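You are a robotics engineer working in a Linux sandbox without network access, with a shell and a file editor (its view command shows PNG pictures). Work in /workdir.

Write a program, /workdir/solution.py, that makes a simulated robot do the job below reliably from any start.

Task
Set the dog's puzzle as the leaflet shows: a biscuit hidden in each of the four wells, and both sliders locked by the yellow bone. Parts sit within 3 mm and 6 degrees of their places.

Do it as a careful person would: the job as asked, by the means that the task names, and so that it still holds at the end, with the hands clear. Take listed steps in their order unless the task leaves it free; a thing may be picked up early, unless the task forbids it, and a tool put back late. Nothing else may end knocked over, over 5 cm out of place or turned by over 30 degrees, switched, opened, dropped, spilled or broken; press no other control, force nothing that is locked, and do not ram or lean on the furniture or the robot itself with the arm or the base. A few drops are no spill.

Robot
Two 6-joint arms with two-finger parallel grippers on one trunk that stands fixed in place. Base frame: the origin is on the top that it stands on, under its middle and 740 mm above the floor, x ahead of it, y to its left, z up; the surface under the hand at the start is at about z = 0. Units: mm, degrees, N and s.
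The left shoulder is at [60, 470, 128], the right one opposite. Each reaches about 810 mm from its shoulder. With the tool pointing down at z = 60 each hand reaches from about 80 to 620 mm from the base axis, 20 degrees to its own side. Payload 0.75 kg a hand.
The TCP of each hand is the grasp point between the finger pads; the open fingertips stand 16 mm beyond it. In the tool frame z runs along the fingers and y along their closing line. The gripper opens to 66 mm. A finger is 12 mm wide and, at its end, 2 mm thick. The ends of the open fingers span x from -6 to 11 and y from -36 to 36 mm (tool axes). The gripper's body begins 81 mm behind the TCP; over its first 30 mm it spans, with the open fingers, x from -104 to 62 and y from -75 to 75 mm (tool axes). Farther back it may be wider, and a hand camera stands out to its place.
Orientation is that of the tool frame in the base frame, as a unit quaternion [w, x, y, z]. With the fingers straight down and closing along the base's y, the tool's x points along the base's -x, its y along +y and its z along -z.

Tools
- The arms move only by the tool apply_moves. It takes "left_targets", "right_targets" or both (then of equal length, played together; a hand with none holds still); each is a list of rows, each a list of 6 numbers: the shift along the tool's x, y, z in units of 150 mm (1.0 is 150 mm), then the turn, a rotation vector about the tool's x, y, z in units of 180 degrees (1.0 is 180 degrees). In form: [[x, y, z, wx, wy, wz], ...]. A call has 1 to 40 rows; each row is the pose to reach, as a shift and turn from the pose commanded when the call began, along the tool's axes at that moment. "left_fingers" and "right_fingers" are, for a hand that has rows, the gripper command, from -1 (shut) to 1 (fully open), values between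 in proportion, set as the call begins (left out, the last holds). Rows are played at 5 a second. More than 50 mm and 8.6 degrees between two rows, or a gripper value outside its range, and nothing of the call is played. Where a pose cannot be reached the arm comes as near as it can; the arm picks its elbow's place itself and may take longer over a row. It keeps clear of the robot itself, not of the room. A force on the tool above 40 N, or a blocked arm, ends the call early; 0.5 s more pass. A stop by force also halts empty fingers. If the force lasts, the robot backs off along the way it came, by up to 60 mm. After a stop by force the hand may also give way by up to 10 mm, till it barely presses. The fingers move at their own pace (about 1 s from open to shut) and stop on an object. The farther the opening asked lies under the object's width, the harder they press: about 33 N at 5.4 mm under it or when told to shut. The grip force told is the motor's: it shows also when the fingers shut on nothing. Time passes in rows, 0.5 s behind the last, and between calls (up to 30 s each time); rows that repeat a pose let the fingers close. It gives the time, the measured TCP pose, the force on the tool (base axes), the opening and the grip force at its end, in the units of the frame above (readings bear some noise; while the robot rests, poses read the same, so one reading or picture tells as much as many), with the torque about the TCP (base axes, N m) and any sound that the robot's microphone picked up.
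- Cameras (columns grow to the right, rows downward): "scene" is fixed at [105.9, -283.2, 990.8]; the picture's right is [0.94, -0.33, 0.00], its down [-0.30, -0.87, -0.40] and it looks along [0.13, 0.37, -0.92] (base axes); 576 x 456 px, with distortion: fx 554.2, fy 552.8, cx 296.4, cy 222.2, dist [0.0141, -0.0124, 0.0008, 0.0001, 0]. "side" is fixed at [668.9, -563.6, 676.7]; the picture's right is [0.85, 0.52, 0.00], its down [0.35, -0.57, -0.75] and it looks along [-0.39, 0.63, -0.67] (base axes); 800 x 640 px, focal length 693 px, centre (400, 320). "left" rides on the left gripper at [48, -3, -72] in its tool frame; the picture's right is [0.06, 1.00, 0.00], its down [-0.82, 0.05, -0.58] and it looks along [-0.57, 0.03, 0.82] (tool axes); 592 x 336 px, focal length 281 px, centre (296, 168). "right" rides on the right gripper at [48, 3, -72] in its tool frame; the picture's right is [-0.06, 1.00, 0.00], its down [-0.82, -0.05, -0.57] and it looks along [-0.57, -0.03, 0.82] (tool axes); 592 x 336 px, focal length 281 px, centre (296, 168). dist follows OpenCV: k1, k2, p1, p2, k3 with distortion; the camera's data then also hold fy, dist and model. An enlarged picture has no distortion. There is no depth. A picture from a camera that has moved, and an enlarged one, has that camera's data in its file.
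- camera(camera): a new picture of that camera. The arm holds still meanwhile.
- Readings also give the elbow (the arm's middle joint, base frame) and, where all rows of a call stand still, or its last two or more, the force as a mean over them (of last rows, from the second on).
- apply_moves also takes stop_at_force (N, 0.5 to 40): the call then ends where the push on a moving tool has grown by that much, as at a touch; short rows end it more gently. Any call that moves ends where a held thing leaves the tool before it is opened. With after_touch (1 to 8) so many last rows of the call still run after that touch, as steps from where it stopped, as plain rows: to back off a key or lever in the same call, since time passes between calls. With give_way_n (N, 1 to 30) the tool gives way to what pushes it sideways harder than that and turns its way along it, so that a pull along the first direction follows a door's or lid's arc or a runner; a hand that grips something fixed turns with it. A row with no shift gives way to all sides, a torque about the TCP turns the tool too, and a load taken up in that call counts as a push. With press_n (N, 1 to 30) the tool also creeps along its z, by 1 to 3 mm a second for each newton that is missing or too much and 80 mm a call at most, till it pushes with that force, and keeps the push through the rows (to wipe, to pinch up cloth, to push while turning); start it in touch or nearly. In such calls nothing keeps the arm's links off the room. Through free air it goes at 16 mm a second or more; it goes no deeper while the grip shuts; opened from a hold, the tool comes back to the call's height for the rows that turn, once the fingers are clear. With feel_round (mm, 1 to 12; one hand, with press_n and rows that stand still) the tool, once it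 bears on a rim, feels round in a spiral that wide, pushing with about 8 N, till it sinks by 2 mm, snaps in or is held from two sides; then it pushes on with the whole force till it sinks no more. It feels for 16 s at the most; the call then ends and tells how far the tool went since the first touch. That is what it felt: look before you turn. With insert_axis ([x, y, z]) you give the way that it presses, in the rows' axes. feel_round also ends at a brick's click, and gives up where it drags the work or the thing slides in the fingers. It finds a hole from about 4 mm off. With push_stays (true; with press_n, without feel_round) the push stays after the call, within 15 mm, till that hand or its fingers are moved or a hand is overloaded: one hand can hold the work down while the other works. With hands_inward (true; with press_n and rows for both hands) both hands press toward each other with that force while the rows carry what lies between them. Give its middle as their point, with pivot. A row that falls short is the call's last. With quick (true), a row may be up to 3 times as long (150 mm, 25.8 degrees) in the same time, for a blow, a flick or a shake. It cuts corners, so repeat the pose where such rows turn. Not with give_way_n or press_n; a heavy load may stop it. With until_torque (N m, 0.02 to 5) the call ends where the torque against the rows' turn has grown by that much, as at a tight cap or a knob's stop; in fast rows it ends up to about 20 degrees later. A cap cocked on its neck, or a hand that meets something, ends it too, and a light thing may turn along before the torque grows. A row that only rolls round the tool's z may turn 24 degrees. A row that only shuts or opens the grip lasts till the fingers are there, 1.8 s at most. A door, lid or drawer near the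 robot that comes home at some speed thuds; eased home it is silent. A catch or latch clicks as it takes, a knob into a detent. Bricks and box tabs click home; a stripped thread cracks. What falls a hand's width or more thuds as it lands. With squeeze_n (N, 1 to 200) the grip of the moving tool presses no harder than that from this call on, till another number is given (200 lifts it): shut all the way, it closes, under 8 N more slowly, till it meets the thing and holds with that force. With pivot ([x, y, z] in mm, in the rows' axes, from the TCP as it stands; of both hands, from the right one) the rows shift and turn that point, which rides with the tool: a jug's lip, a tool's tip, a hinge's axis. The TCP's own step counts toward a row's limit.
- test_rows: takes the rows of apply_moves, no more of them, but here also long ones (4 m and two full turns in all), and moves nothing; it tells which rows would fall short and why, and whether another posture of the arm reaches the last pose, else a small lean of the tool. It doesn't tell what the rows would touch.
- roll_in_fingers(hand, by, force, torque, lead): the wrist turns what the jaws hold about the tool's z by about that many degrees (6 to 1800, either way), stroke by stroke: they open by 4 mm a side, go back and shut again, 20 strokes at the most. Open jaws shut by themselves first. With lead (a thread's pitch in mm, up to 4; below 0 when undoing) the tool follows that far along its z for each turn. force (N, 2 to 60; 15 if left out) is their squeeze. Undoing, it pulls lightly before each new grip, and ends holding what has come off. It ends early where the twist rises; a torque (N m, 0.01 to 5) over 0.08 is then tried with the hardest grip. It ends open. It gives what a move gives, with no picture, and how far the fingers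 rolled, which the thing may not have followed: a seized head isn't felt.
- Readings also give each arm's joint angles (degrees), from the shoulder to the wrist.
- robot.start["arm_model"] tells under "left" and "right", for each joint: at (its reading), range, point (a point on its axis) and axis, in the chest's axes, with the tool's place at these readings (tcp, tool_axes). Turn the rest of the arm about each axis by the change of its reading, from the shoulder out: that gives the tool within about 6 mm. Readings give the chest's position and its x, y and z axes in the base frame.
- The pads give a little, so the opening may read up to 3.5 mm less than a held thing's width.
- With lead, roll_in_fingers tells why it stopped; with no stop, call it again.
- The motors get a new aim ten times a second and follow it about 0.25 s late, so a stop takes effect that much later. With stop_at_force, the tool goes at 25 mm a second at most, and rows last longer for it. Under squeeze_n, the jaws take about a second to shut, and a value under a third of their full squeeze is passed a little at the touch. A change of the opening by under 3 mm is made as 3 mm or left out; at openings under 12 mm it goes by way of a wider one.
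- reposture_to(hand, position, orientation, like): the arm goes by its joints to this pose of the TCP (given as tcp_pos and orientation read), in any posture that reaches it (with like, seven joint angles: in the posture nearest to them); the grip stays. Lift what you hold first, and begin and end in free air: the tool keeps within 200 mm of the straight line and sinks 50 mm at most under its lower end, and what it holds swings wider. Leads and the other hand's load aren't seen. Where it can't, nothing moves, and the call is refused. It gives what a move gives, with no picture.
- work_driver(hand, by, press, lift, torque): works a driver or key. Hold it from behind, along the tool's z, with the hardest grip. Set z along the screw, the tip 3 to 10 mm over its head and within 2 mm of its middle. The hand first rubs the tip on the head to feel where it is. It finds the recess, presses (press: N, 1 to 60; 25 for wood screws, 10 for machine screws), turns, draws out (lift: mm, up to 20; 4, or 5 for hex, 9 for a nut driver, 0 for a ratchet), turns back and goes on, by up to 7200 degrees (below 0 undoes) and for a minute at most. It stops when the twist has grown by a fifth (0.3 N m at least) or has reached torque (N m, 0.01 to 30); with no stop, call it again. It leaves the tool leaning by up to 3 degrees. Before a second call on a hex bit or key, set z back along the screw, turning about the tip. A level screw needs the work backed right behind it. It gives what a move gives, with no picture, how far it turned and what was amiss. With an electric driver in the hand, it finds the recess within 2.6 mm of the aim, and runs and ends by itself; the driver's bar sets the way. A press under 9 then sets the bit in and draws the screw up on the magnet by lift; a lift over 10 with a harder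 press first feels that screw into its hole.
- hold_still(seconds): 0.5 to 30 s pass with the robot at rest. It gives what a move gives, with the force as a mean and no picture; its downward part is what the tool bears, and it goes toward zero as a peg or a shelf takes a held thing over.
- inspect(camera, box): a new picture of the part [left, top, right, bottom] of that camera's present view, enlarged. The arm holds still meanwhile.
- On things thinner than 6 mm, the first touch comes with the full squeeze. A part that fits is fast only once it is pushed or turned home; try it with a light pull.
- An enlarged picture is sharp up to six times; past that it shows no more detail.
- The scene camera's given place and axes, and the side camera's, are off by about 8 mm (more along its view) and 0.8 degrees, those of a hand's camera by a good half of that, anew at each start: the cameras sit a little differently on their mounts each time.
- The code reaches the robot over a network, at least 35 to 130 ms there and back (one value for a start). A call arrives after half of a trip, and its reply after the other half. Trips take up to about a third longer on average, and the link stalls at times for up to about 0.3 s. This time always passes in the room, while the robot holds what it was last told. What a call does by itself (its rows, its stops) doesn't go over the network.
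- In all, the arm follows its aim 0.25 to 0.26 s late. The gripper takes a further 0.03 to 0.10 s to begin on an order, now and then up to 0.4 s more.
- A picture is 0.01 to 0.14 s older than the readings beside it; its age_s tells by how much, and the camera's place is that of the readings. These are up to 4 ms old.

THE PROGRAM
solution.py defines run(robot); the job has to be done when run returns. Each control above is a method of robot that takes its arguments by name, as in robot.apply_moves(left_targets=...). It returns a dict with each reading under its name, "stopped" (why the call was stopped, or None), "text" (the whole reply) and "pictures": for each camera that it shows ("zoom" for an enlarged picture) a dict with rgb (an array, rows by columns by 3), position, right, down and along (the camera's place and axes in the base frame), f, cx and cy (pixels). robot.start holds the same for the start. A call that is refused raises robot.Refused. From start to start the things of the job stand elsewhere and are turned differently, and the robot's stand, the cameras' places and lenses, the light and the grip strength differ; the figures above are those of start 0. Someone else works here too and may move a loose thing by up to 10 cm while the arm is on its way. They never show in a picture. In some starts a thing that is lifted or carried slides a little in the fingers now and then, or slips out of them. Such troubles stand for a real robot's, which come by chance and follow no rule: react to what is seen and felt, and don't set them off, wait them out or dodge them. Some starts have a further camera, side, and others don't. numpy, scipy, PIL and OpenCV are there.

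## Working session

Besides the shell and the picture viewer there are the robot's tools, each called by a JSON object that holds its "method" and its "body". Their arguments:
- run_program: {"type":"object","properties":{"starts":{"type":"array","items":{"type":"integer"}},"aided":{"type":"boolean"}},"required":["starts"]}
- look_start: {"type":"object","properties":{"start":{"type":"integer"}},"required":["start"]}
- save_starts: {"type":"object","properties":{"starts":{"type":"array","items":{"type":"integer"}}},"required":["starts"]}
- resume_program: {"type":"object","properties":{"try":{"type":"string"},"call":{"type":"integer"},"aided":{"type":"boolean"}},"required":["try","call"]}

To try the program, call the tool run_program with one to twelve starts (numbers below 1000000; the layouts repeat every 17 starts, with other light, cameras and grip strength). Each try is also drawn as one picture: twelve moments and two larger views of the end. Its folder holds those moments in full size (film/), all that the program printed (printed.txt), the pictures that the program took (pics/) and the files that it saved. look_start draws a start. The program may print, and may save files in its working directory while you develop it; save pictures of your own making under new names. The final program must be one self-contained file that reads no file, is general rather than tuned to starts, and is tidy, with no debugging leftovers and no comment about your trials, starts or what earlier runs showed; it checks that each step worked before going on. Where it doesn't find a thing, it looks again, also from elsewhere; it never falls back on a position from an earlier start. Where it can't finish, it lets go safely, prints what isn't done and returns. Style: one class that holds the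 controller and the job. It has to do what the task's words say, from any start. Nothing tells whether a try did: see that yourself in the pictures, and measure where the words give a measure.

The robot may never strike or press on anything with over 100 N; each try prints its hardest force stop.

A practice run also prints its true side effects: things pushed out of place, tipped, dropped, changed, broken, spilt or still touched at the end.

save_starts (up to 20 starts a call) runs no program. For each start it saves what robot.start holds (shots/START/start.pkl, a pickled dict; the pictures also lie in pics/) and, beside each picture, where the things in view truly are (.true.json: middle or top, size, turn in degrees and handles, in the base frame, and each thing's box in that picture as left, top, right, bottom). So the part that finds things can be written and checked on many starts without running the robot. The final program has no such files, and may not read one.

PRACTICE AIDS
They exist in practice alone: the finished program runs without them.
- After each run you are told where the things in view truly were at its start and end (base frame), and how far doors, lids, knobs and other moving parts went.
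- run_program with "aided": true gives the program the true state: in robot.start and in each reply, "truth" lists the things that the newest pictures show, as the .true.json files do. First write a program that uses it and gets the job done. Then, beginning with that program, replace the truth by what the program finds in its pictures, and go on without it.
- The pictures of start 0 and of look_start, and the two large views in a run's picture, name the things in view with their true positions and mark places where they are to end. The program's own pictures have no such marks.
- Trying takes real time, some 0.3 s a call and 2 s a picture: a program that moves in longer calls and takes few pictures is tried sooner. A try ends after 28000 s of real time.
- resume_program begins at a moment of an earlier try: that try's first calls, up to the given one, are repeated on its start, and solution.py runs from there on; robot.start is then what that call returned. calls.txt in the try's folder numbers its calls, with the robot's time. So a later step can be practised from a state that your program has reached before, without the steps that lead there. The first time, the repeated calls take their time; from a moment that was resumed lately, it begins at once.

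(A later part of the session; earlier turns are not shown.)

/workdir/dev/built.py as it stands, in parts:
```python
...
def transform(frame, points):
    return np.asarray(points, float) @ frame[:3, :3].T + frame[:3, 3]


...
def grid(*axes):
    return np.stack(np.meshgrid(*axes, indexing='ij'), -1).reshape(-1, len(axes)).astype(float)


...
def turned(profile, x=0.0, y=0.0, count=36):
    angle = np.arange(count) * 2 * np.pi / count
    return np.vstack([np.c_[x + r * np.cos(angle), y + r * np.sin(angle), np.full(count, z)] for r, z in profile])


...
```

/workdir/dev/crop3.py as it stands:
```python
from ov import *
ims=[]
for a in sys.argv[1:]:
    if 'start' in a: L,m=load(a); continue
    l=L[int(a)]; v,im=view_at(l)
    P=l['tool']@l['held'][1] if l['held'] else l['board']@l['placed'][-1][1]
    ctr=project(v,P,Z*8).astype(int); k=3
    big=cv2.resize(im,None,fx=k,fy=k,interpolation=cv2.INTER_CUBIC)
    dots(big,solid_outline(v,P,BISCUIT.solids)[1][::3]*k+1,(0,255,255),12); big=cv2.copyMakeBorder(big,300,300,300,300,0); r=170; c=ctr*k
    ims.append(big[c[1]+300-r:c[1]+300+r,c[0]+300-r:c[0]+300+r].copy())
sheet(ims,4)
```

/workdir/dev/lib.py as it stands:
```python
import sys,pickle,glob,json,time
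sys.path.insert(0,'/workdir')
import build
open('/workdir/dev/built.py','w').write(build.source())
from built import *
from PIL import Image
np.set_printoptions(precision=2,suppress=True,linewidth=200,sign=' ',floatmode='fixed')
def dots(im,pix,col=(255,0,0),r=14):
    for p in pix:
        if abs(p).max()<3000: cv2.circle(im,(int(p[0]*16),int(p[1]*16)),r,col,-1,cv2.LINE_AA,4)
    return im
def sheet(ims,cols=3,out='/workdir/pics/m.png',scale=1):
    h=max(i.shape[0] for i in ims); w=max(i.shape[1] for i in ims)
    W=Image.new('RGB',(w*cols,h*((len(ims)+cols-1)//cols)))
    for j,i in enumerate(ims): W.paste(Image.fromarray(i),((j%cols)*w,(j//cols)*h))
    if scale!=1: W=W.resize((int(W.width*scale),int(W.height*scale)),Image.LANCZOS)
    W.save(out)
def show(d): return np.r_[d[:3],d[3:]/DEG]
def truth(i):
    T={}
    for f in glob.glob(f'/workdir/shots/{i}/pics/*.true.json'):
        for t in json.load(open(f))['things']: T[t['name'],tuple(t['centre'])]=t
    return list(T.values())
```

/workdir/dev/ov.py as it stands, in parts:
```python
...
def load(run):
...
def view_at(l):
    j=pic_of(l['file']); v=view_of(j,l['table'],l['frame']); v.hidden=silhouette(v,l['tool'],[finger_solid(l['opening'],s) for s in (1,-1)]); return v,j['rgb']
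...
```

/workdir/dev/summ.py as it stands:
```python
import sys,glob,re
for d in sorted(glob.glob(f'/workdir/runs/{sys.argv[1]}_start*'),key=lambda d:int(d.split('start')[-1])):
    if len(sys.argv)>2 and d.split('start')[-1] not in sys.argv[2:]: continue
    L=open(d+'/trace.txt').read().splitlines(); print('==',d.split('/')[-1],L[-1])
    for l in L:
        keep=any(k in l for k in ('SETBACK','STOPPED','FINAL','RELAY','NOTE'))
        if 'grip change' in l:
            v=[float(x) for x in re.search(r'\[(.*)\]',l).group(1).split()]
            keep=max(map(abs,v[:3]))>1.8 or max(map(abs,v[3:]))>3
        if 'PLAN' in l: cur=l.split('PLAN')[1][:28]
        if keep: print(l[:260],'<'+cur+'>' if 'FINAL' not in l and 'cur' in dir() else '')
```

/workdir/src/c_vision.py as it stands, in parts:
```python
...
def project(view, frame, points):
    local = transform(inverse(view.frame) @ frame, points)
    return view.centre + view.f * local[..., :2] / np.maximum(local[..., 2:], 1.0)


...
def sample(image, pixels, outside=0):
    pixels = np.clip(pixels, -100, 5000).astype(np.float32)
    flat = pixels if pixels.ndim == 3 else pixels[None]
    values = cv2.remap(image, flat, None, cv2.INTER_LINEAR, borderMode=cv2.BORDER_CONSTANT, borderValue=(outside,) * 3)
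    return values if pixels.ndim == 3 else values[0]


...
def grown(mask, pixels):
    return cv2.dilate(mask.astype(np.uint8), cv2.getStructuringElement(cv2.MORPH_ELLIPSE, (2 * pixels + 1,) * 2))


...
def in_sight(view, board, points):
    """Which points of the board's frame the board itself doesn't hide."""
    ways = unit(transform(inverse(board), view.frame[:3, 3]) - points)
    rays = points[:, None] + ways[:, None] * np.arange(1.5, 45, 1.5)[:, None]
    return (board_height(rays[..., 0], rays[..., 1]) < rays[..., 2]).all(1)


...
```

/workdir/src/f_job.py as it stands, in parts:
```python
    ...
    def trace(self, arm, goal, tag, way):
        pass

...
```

{"method": "run_program", "body": {"starts": [0,1,4,16], "aided": true}}

```text
start 0: the program ran to its end; ended at 396 s after 278 calls; force stops 0; side effects: none; picture: runs/018_start0/film.png
truly, at the start (base frame, mm): dog puzzle board middle [356.0, 23.0, 21.0], turned -84.0 degrees; dog biscuit middle [188.0, 38.0, 8.0], turned -76.0 degrees; dog biscuit middle [165.0, 224.0, 8.0], turned 82.0 degrees; dog biscuit middle [162.0, 106.0, 8.0], turned 42.0 degrees; dog biscuit middle [262.0, 236.0, 8.0], turned 154.0 degrees; blue slider middle [369.0, 212.0, 18.0], turned 172.0 degrees; blue slider middle [378.0, -181.0, 18.0], turned -9.0 degrees; yellow bone block middle [193.0, -121.0, 17.0], turned 39.0 degrees; red round cover middle [471.0, -257.0, 26.0], turned 173.0 degrees; green square cover middle [506.0, 126.0, 20.0], turned -180.0 degrees; leaflet middle [645.0, 67.0, 133.0], turned -90.0 degrees
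truly, at the end (base frame, mm): dog puzzle board middle [356.0, 23.0, 21.0], turned -84.0 degrees; dog biscuit middle [319.0, -35.0, 17.0], turned -129.0 degrees; dog biscuit middle [399.0, 82.0, 17.0], turned 110.0 degrees; dog biscuit middle [406.0, -25.0, 17.0], turned 11.0 degrees; dog biscuit middle [311.0, 73.0, 17.0], turned 138.0 degrees; blue slider middle [369.0, 212.0, 18.0], turned 172.0 degrees; blue slider middle [378.0, -181.0, 18.0], turned -9.0 degrees; yellow bone block middle [193.0, -121.0, 17.0], turned 39.0 degrees; red round cover middle [471.0, -257.0, 26.0], turned 173.0 degrees; green square cover middle [506.0, 126.0, 20.0], turned -180.0 degrees
 278  395.5 END cpu 14

start 1: the program ran to its end; ended at 406 s after 289 calls; force stops 0; side effects: none; picture: runs/018_start1/film.png
truly, at the start (base frame, mm): dog puzzle board middle [352.0, 49.0, 21.0], turned 12.0 degrees; dog biscuit middle [307.0, -190.0, 8.0], turned 6.0 degrees; dog biscuit middle [252.0, -252.0, 8.0], turned -2.0 degrees; dog biscuit middle [-2.0, -146.0, 8.0], turned 12.0 degrees; dog biscuit middle [4.0, -205.0, 8.0], turned 139.0 degrees; blue slider middle [108.0, -156.0, 18.0], turned 151.0 degrees; blue slider middle [82.0, 304.0, 18.0], turned 2.0 degrees; yellow bone block middle [198.0, 274.0, 17.0], turned 86.0 degrees; red round cover middle [151.0, 90.0, 26.0], turned 155.0 degrees; green square cover middle [378.0, -196.0, 20.0], turned -8.0 degrees
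truly, at the end (base frame, mm): dog puzzle board middle [352.0, 49.0, 21.0], turned 12.0 degrees; dog biscuit middle [415.0, 19.0, 17.0], turned 45.0 degrees; dog biscuit middle [292.0, 82.0, 17.0], turned 25.0 degrees; dog biscuit middle [304.0, -3.0, 17.0], turned 11.0 degrees; dog biscuit middle [396.0, 106.0, 17.0], turned 147.0 degrees; blue slider middle [108.0, -156.0, 18.0], turned 151.0 degrees; blue slider middle [82.0, 304.0, 18.0], turned 2.0 degrees; yellow bone block middle [198.0, 274.0, 17.0], turned 86.0 degrees; red round cover middle [151.0, 90.0, 26.0], turned 155.0 degrees; green square cover middle [378.0, -196.0, 20.0], turned -8.0 degrees
the biscuit is not where it was
 289  406.4 END cpu 19

start 4: the program ran to its end; ended at 426 s after 297 calls; force stops 0; side effects: none; picture: runs/018_start4/film.png
truly, at the start (base frame, mm): dog puzzle board middle [213.0, -97.0, 21.0], turned -180.0 degrees; dog biscuit middle [355.0, 61.0, 8.0], turned 12.0 degrees; dog biscuit middle [285.0, 185.0, 8.0], turned 50.0 degrees; dog biscuit middle [432.0, 24.0, 8.0], turned -33.0 degrees; dog biscuit middle [388.0, 210.0, 8.0], turned -165.0 degrees; blue slider middle [463.0, 124.0, 18.0], turned -3.0 degrees; blue slider middle [340.0, -245.0, 18.0], turned 166.0 degrees; yellow bone block middle [132.0, -323.0, 17.0], turned -28.0 degrees; red round cover middle [242.0, -277.0, 26.0], turned 33.0 degrees; green square cover middle [316.0, 308.0, 20.0], turned -15.0 degrees; leaflet middle [631.0, -97.0, 133.0], turned -90.0 degrees
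truly, at the end (base frame, mm): dog puzzle board middle [213.0, -97.0, 21.0], turned -180.0 degrees; dog biscuit middle [158.0, -57.0, 17.0], turned 3.0 degrees; dog biscuit middle [165.0, -141.0, 17.0], turned 21.0 degrees; dog biscuit middle [266.0, -147.0, 17.0], turned -15.0 degrees; dog biscuit middle [269.0, -56.0, 17.0], turned 149.0 degrees; blue slider middle [463.0, 124.0, 18.0], turned -3.0 degrees; blue slider middle [340.0, -245.0, 18.0], turned 166.0 degrees; yellow bone block middle [132.0, -323.0, 17.0], turned -28.0 degrees; red round cover middle [242.0, -277.0, 26.0], turned 33.0 degrees; green square cover middle [316.0, 308.0, 20.0], turned -15.0 degrees
 297  426.3 END cpu 16

start 16: the program ran to its end; ended at 432 s after 294 calls; force stops 0; side effects: none; picture: runs/018_start16/film.png
truly, at the start (base frame, mm): dog puzzle board middle [388.0, 234.0, 21.0], turned -40.0 degrees; dog biscuit middle [320.0, 28.0, 8.0], turned 47.0 degrees; dog biscuit middle [383.0, -62.0, 8.0], turned 52.0 degrees; dog biscuit middle [165.0, -92.0, 8.0], turned 159.0 degrees; dog biscuit middle [7.0, -116.0, 8.0], turned 15.0 degrees; blue slider middle [79.0, -105.0, 18.0], turned -135.0 degrees; blue slider middle [128.0, 210.0, 18.0], turned -107.0 degrees; yellow bone block middle [11.0, 284.0, 17.0], turned 123.0 degrees; red round cover middle [232.0, 28.0, 26.0], turned 85.0 degrees; green square cover middle [1.0, -221.0, 20.0], turned 117.0 degrees
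truly, at the end (base frame, mm): dog puzzle board middle [388.0, 234.0, 21.0], turned -40.0 degrees; dog biscuit middle [377.0, 303.0, 17.0], turned 83.0 degrees; dog biscuit middle [319.0, 238.0, 17.0], turned -25.0 degrees; dog biscuit middle [406.0, 168.0, 17.0], turned 99.0 degrees; dog biscuit middle [459.0, 239.0, 17.0], turned 56.0 degrees; blue slider middle [79.0, -105.0, 18.0], turned -135.0 degrees; blue slider middle [128.0, 210.0, 18.0], turned -107.0 degrees; yellow bone block middle [11.0, 284.0, 17.0], turned 123.0 degrees; red round cover middle [232.0, 28.0, 26.0], turned 85.0 degrees; green square cover middle [1.0, -221.0, 20.0], turned 117.0 degrees
the biscuit is no longer where it was
 294  432.3 END cpu 19
```

```bash
cd /workdir && python3 dev/summ.py 018 | cut -c1-100 | grep -v FINAL | sed 's/<.*//' | grep -v "  tip"; grep -h -B3 "NOTE   tip" runs/018*/trace.txt | grep -A1 "settle" | grep -v "^--" | tail -24 | cut -c1-100
```

```text
== 018_start0  278  395.5 END cpu 14
  62  101.5 NOTE REL 0 moved 2.6 z 23.2 
  78  122.6 NOTE DRAG lean 0 from [1.9 -2.5] aim [0.0 0.0] got [-1.3 2.2] err 2.5 
  95  145.5 NOTE DRAG lean 0 from [-1.3 2.2] aim [0.0 0.0] got [0.6 -0.0] err 0.6 
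 125  182.3 NOTE REL 0 moved 2.6 z 26.9 
 144  207.7 NOTE DRAG lean 10 from [-2.1 1.6] aim [0.0 0.0] got [0.5 -0.5] err 0.7 
 161  230.9 NOTE DRAG lean 10 from [0.5 -0.5] aim [-2.2 2.3] got [-1.9 2.9] err 0.7 
 192  272.6 NOTE REL 0 moved 2.0 z 21.8 
 207  293.3 NOTE DRAG lean 9 from [-0.6 1.4] aim [1.3 -2.9] got [0.3 -3.2] err 1.0 
 225  317.6 NOTE DRAG lean 9 from [0.3 -3.2] aim [0.0 0.0] got [-1.3 -2.0] err 2.4 
 252  355.8 NOTE REL 1 moved 0.5 z 24.5 
 265  374.7 NOTE DRAG lean 20 from [-0.5 0.8] aim [1.7 -2.7] got [1.2 -2.1] err 0.8 
 275  389.7 NOTE DRAG lean 20 from [1.2 -2.1] aim [0.0 0.0] got [-0.5 0.5] err 0.7 
== 018_start1  289  406.4 END cpu 19
  46   83.7     grip change [0.0 1.0 -6.4 4.9 0.0 0.0] 25.2 
  62   99.5 NOTE REL 1 moved 2.9 z 16.6 
  75  116.5 NOTE DRAG lean 5 from [2.3 1.0] aim [0.0 0.0] got [0.6 0.3] err 0.7 
  92  138.1 NOTE DRAG lean 5 from [0.6 0.3] aim [-2.8 -1.5] got [-2.1 -0.1] err 1.6 
 121  172.5 NOTE REL 0 moved 1.9 z 26.6 
 140  197.0 NOTE DRAG lean 19 from [1.4 -1.0] aim [-2.6 1.9] got [-2.9 -1.2] err 3.0 
 153  214.9 NOTE DRAG lean 19 from [-2.9 -1.2] aim [0.0 0.0] got [0.4 -0.2] err 0.4 
 169  235.1     grip change [0.4 0.4 -0.1 4.9 -4.1 0.0] 25.5 
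 186  252.6 NOTE REL 0 moved 0.6 z 27.4 
 201  272.0 NOTE DRAG lean 13 from [0.3 -0.6] aim [-1.5 2.8] got [-1.7 4.0] err 1.2 
 217  293.4 NOTE DRAG lean 13 from [-1.7 4.0] aim [0.0 0.0] got [0.3 -1.3] err 1.3 
 220  300.8 SETBACK in pick : the biscuit is not where it was 
 261  363.5 NOTE REL 0 moved 1.7 z 27.7 
 274  382.7 NOTE DRAG lean 30 from [2.3 0.9] aim [0.0 0.0] got [-1.3 -1.0] err 1.7 
 286  400.2 NOTE DRAG lean 30 from [-1.3 -1.0] aim [2.6 1.9] got [3.1 2.5] err 0.7 
== 018_start4  297  426.3 END cpu 16
  59  101.2 NOTE REL 1 moved 0.6 z 29.1 
  71  122.0 NOTE DRAG lean 9 from [0.2 -0.4] aim [-1.6 2.8] got [-0.9 2.1] err 1.0 
  87  150.9 NOTE DRAG lean 9 from [-0.9 2.1] aim [0.0 0.0] got [-0.4 0.4] err 0.6 
 123  191.5 NOTE REL 1 moved 1.4 z 27.0 
 139  212.3 NOTE DRAG lean 19 from [-1.0 1.2] aim [2.0 -2.5] got [0.8 -3.0] err 1.4 
 150  227.1 NOTE DRAG lean 19 from [0.8 -3.0] aim [0.0 0.0] got [-0.3 0.4] err 0.5 
 194  280.2 NOTE REL 0 moved 2.1 z 21.2 
 209  299.9 NOTE DRAG lean 19 from [-1.6 -2.0] aim [0.0 0.0] got [-0.2 -1.4] err 1.4 
 227  323.2 NOTE DRAG lean 19 from [-0.2 -1.4] aim [0.5 3.2] got [-1.4 3.6] err 2.0 
 264  371.4 NOTE REL 0 moved 0.7 z 27.3 
 279  395.6 NOTE DRAG lean 19 from [-0.6 0.5] aim [2.6 -1.9] got [3.5 -0.9] err 1.3 
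 294  420.1 NOTE DRAG lean 19 from [3.5 -0.9] aim [0.0 0.0] got [-2.8 -0.3] err 2.8 
== 018_start16  294  432.3 END cpu 19
  61   93.0 NOTE REL 0 moved 0.4 z 25.6 
  76  112.6 NOTE DRAG lean 9 from [1.1 0.0] aim [-3.2 -0.1] got [-3.4 0.6] err 0.8 
  87  127.3 NOTE DRAG lean 9 from [-3.4 0.6] aim [0.0 0.0] got [-0.2 0.1] err 0.2 
 101  150.1     grip change [-0.2 0.6 0.5 -4.2 -0.4 0.0] 25.6 
 120  170.8 NOTE REL 1 moved 2.7 z 27.7 
 132  186.7 NOTE DRAG lean 15 from [-0.6 -2.9] aim [0.0 0.0] got [2.1 0.5] err 2.2 
 145  203.9 NOTE DRAG lean 15 from [2.1 0.5] aim [0.0 0.0] got [0.8 0.3] err 0.8 
 150  211.5 SETBACK in pick : the biscuit is no longer where it was 
 181  256.8 NOTE REL 1 moved 0.5 z 28.0 
 198  278.7 NOTE DRAG lean 20 from [0.8 -0.9] aim [-2.0 2.5] got [-1.4 3.5] err 1.2 
 210  294.8 NOTE DRAG lean 20 from [-1.4 3.5] aim [0.0 0.0] got [-0.3 -1.1] err 1.2 
 210  294.8 PLAN biscuit right [9 -116] -> [150 0] RELAY yaw 135 lean 0 cost 9.5 
 259  383.9 NOTE REL 1 moved 0.6 z 25.2 
 276  405.3 NOTE DRAG lean -0 from [-0.0 0.1] aim [1.4 -2.9] got [1.6 -2.9] err 0.2 
 291  424.5 NOTE DRAG lean -0 from [1.6 -2.9] aim [0.0 0.0] got [-0.7 2.7] err 2.8 
 196  284.0     settle True 0 calls miss [-0.4 -1.2 -0.0] [-0.2 0.3 -0.1]
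 197  285.6       glide 6 miss [-0.4 -0.5 0.0] stretch 0.57
 197  285.6     settle True 0 calls miss [-0.4 -0.5 0.0] [0.0 0.0 0.3]
 198  286.9 NOTE   tip [0.0 0.3 0.5]
 204  293.9     settle True 6 calls miss [0.4 0.6 0.3] [-0.2 0.1 0.3]
 204  293.9 NOTE   tip [-0.4 -0.3 0.2]
 212  304.7     settle True 1 calls miss [1.6 0.4 1.1] [0.3 -0.1 -0.2]
 213  306.4       glide 6 miss [-0.7 -0.3 -0.3] stretch 0.57
 213  306.4     settle True 0 calls miss [-0.7 -0.3 -0.3] [0.1 0.1 -0.1]
 214  307.8 NOTE   tip [1.3 0.6 0.2]
 222  317.1     settle False 8 calls miss [0.5 0.4 0.6] [0.1 -0.0 0.0]
 222  317.1 NOTE   tip [0.8 0.2 0.1]
 266  377.7     settle True 0 calls miss [-0.5 -0.2 3.1] [-0.2 0.0 -0.2]
 267  379.4       glide 6 miss [1.2 0.5 -0.7] stretch 0.94
 267  379.4     settle True 0 calls miss [1.2 0.5 -0.7] [0.1 -0.1 0.1]
 268  380.6 NOTE   tip [-1.2 1.0 0.8]
 274  387.5     settle True 6 calls miss [0.3 -0.4 1.1] [-0.0 0.0 0.2]
 274  387.5 NOTE   tip [-1.4 1.5 1.2]
 281  402.5     settle True 0 calls miss [-0.3 1.9 -1.5] [0.3 0.4 0.1]
 282  404.1       glide 6 miss [0.0 0.3 -1.1] stretch 0.94
 282  404.1     settle True 0 calls miss [0.0 0.3 -1.1] [0.1 -0.1 -0.0]
 283  405.3 NOTE   tip [0.1 -0.4 1.3]
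 289  412.3     settle True 6 calls miss [0.3 -0.6 0.5] [-0.6 -0.1 -0.2]
 289  412.3 NOTE   tip [-0.2 0.3 1.0]
```

```bash
cd /workdir && awk '$1>=36 && $1<=62' runs/018_start1/trace.txt | grep -v board | cut -c1-150; for r in 014 015 016 017 018; do python3 dev/summ.py $r | grep "grip change" | grep biscuit | cut -c1-90; done; cd dev; python3 crop3.py 018_start1 42 46 49 52
```

```text
  36   68.2     settle True 0 calls miss [-0.2 -1.6 -0.5] [-0.3 0.0 0.1]
  37   69.7       glide 7 miss [0.2 -2.5 -0.2] stretch 0.50
  38   69.7       fit biscuit share 0.99 n 90 match 0.99 seen 0.99 [0.2 0.1 -0.9 0.0 0.0 0.0]
  40   72.1     settle True 2 calls miss [-1.1 0.4 0.3] [0.5 0.3 -0.3]
  43   75.2       fit biscuit share 1.00 n 59 match 0.99 seen 0.91 [-0.1 -0.1 -0.0 0.0 -0.0 0.0]
  43   75.2   picked span 25.2 grip err [0.0 -1.0 -0.5 -0.2 -0.6 0.2]
  44   77.2       glide 18 miss [-2.4 0.6 2.8] stretch 0.55
  45   83.7       travel 28 miss [5.4 -2.2 -6.6] low 87 stretch 0.84
  46   83.7       fitbis 1 share 0.13 n 12
  46   83.7       fitbis 42 share 0.97 n 92
  46   83.7     grip change [0.0 1.0 -6.4 4.9 0.0 0.0] 25.2
  47   85.6       travel 14 miss [2.6 -3.5 -1.9] low 41 stretch 0.88
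  48   86.8       glide 10 miss [0.8 2.4 -0.9] stretch 0.88
  48   86.8     settle True 1 calls miss [0.9 2.5 -0.9] [0.4 -0.4 0.1]
  49   86.8       fitbis 1 share 0.99 n 94
  49   86.8     grip change [0.1 -0.0 0.1 0.0 0.0 -0.0] 25.2
  50   88.0     settle True 1 calls miss [-1.0 0.1 -0.8] [-0.6 0.1 0.1]
  51   88.0       fitbis 1 share 0.89 n 85
  51   88.0     grip change [0.0 -0.0 0.1 0.0 0.0 -0.0] 25.2
  52   90.0       glide 4 miss [-1.6 -1.7 -1.3] stretch 0.87
  55   93.5     settle True 3 calls miss [-0.0 -0.7 -0.3] [-0.6 0.3 0.1]
  56   93.5       fitbis 1 share 0.97 n 60
  56   93.5     grip change [-0.0 0.0 0.1 0.0 0.0 -0.0] 25.2
  56   93.5     release at [0.4 -1.2 -0.4] rot [-0.6 0.6 0.1] way None lead [0.0 -0.4 -0.3 -0.4 -0.9 0.1]
  58   95.9       glide 18 miss [-0.7 -0.7 -10.9] stretch 0.89
  60   98.2       glide 18 miss [-0.2 -0.6 -6.6] stretch 0.90
  61   99.5       travel 20 miss [-1.1 -1.8 -0.6] low 89 stretch 0.87
  62   99.5   INSPECT biscuit share 1.00 n 40 hug 0.00 afloat 0 [2.3 1.0 0.0 -0.0 0.0 -0.0] true [2.1 0.2 0.0] tilt 0 yaw 0
  62   99.5 NOTE REL 1 moved 2.9 z 16.6
  47   84.4     grip change [0.1 1.2 -4.9 4.5 0.3 0.0] 25.2 < biscuit right [1 -150] -> [>
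 115  163.1     grip change [-0.1 -0.1 0.4 2.7 -3.1 -0.0] 25.3 < biscuit right [312 -193] 
 139  192.6     grip change [-0.2 -0.2 0.4 3.9 -3.0 -0.0] 25.0 < biscuit right [158 -221] 
  71  110.2     grip change [-0.2 0.0 4.0 0.0 0.9 -0.0] 25.2 < biscuit right [237 -250] ->
 161  227.9     grip change [-0.0 -0.0 0.7 4.9 -3.3 -0.0] 25.1 < biscuit right [157 -282] 
 147  198.7     grip change [0.3 -0.8 -0.4 -8.4 -1.6 0.0] 25.7 < biscuit right [54 -174] -
  81  121.2     grip change [0.1 0.1 -0.0 3.2 -3.8 -0.0] 25.5 < biscuit right [311 -191] -
 142  196.2     grip change [-0.3 -0.2 -1.9 2.7 -1.6 -0.0] 25.0 < biscuit right [156 -222]
 138  216.4     grip change [-1.2 -0.5 -3.2 -0.8 2.3 -0.0] 25.0 < biscuit left [284 182] -
 151  230.6     grip change [-2.1 -1.3 -3.4 3.0 1.9 0.0] 25.1 < biscuit left [284 182] -> 
 155  234.6     grip change [1.9 1.3 1.5 -3.7 0.0 0.0] 25.1 < biscuit left [284 182] -> [>
 148  217.9     grip change [-0.8 -1.0 1.8 4.3 -1.4 0.0] 25.5 < biscuit right [159 -279] -
  44   84.4     grip change [-0.2 -0.1 -2.0 1.7 -0.8 0.0] 25.4 < biscuit left [163 225] ->
  70  115.3     grip change [-0.3 1.0 1.2 -3.2 -1.5 -0.0] 25.7 < biscuit left [190 39] -> 
 118  175.2     grip change [-0.3 -0.1 0.3 0.7 -3.4 -0.0] 25.6 < biscuit right [289 -329] 
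 106  163.5     grip change [0.4 -2.2 -0.1 0.4 -0.7 -0.0] 25.2 < biscuit right [1 -253] ->
 166  237.2     grip change [-0.2 -0.2 0.4 3.2 -2.7 -0.0] 25.2 < biscuit right [158 -222] 
 162  239.1     grip change [2.0 6.9 -7.0 -1.7 0.6 0.0] 25.5 < biscuit right [192 35] -> [
  63   98.3     grip change [-0.2 6.3 -5.9 -5.0 -0.1 0.0] 25.1 < biscuit right [1 -150] ->
 146  209.9     grip change [-0.1 0.1 -2.7 -2.7 -1.2 -0.0] 25.2 < biscuit left [394 -68] -
  46   83.7     grip change [0.0 1.0 -6.4 4.9 0.0 0.0] 25.2 < biscuit right [2 -151] -> [>
 169  235.1     grip change [0.4 0.4 -0.1 4.9 -4.1 0.0] 25.5 < biscuit right [311 -193] ->
 101  150.1     grip change [-0.2 0.6 0.5 -4.2 -0.4 0.0] 25.6 < biscuit left [167 -92] -> Traceback (most recent call last):
  File "/workdir/dev/crop3.py", line 5, in <module>
    l=L[int(a)]; v,im=view_at(l)
      ~^^^^^^^^
KeyError: 42
```

```bash
cd /workdir/dev && cat > t_hue2.py <<'E'
from ov import *
import re
ims=[]; rows=[]
for run in sorted(glob.glob('/workdir/runs/016_*'))+sorted(glob.glob('/workdir/runs/015_*')):
    run=run.split('/')[-1]; L,m=load(run)
    cs=[int(l.split()[0]) for l in open(f'/workdir/runs/{run}/trace.txt') if 'INSPECT bis' in l]
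    c=cs[2]; l=L[c]; v,im=view_at(l); b=l['board']
    free=lambda px: px[sample(grown(v.hidden,4),px,1)==0]
    def stat(pts):
        pts=pts[in_sight(v,b,pts+Z*.3)]
        if not len(pts): return [np.nan]*3
        px=free(project(v,b,pts))
        return [np.median(sample(a,px)) for a in (v.hue,v.saturation,v.value)] if len(px)>2 else [np.nan]*3
    bis=np.vstack([transform(p,turned(((7,15.3),(3,15.3)),count=8)) for n,p in l['placed']])
    rail=grid((-70,-60,-50,50,60,70),(-68,-12),(42,)); floor=grid((-25,-10,0,10,25),(-50,-40,-30),(29,))
    print(run[-7:],l['side'][0],'bis',np.round(stat(bis),2),'rail',np.round(stat(rail),2),'floor',np.round(stat(floor),2))
    if len(ims)<8 and run[-1] in '2468':
        h=np.clip((v.hue-15)/30,0,1)*255; h=cv2.applyColorMap(h.astype(np.uint8),cv2.COLORMAP_JET)[...,::-1]*(v.saturation>0.3)[...,None]
        ims+=[im,h.astype(np.uint8)]
sheet(ims,2,scale=0.8)
E
python3 t_hue2.py
```

```text
start23 l bis [ 28.12   0.53   1.19] rail [ 36.94   0.40   1.39] floor [ 35.74   0.39   1.36]
start28 l bis [ 26.19   0.55   1.28] rail [ 33.87   0.40   1.46] floor [ nan  nan  nan]
start29 l bis [ 29.50   0.54   1.38] rail [ 32.56   0.48   1.00] floor [ nan  nan  nan]
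start30 r bis [ 27.35   0.56   1.16] rail [ 33.18   0.47   1.10] floor [ 32.32   0.48   1.05]
start31 r bis [ 27.13   0.57   1.01] rail [ 33.46   0.44   1.23] floor [ 32.84   0.46   1.15]
start32 r bis [ 27.00   0.56   1.14] rail [ 33.79   0.42   1.29] floor [ nan  nan  nan]
start33 l bis [ 27.71   0.56   1.03] rail [ 33.25   0.49   0.96] floor [ 32.52   0.51   0.96]
start34 r bis [ 26.69   0.62   0.69] rail [ 32.72   0.46   1.16] floor [ 31.98   0.47   0.97]
start35 r bis [ 26.97   0.55   1.30] rail [ 34.07   0.36   1.62] floor [ 33.55   0.42   1.46]
start36 r bis [ 27.81   0.55   1.01] rail [ 34.85   0.34   1.23] floor [ 32.33   0.27   1.24]
start37 l bis [ 28.90   0.52   1.36] rail [ 35.11   0.32   1.50] floor [ nan  nan  nan]
start38 r bis [ 27.09   0.59   0.97] rail [ 35.68   0.44   1.38] floor [ 34.84   0.45   1.32]
start15 r bis [ 27.10   0.58   1.21] rail [ 33.03   0.44   1.37] floor [ nan  nan  nan]
start17 r bis [ 26.65   0.57   0.83] rail [ 35.57   0.46   1.34] floor [ 32.50   0.46   1.08]
start18 r bis [ 26.62   0.55   1.20] rail [ 33.41   0.39   1.50] floor [ 32.57   0.43   1.37]
start19 r bis [ 26.99   0.56   1.05] rail [ 34.06   0.37   1.38] floor [ 31.32   0.30   1.37]
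start20 l bis [ 27.11   0.57   1.25] rail [ 34.05   0.47   1.34] floor [ nan  nan  nan]
start21 r bis [ 27.42   0.60   1.03] rail [ 33.44   0.47   1.56] floor [ 32.27   0.49   1.18]
start22 l bis [ 26.69   0.56   1.19] rail [ 34.65   0.46   1.46] floor [ 34.06   0.45   1.42]
start23 l bis [ 28.12   0.53   1.35] rail [ 37.32   0.39   1.59] floor [ 36.03   0.38   1.56]
start24 r bis [ 27.40   0.55   0.83] rail [ 33.61   0.42   1.21] floor [ 32.68   0.44   1.18]
start25 l bis [ 26.66   0.56   1.13] rail [ 33.05   0.39   1.46] floor [ 33.03   0.44   1.39]
start26 l bis [ 26.71   0.55   1.21] rail [ 35.75   0.41   1.50] floor [ 35.28   0.38   1.50]
start27 r bis [ 27.97   0.54   1.30] rail [ 36.92   0.42   1.53] floor [ 36.15   0.43   1.47]
```

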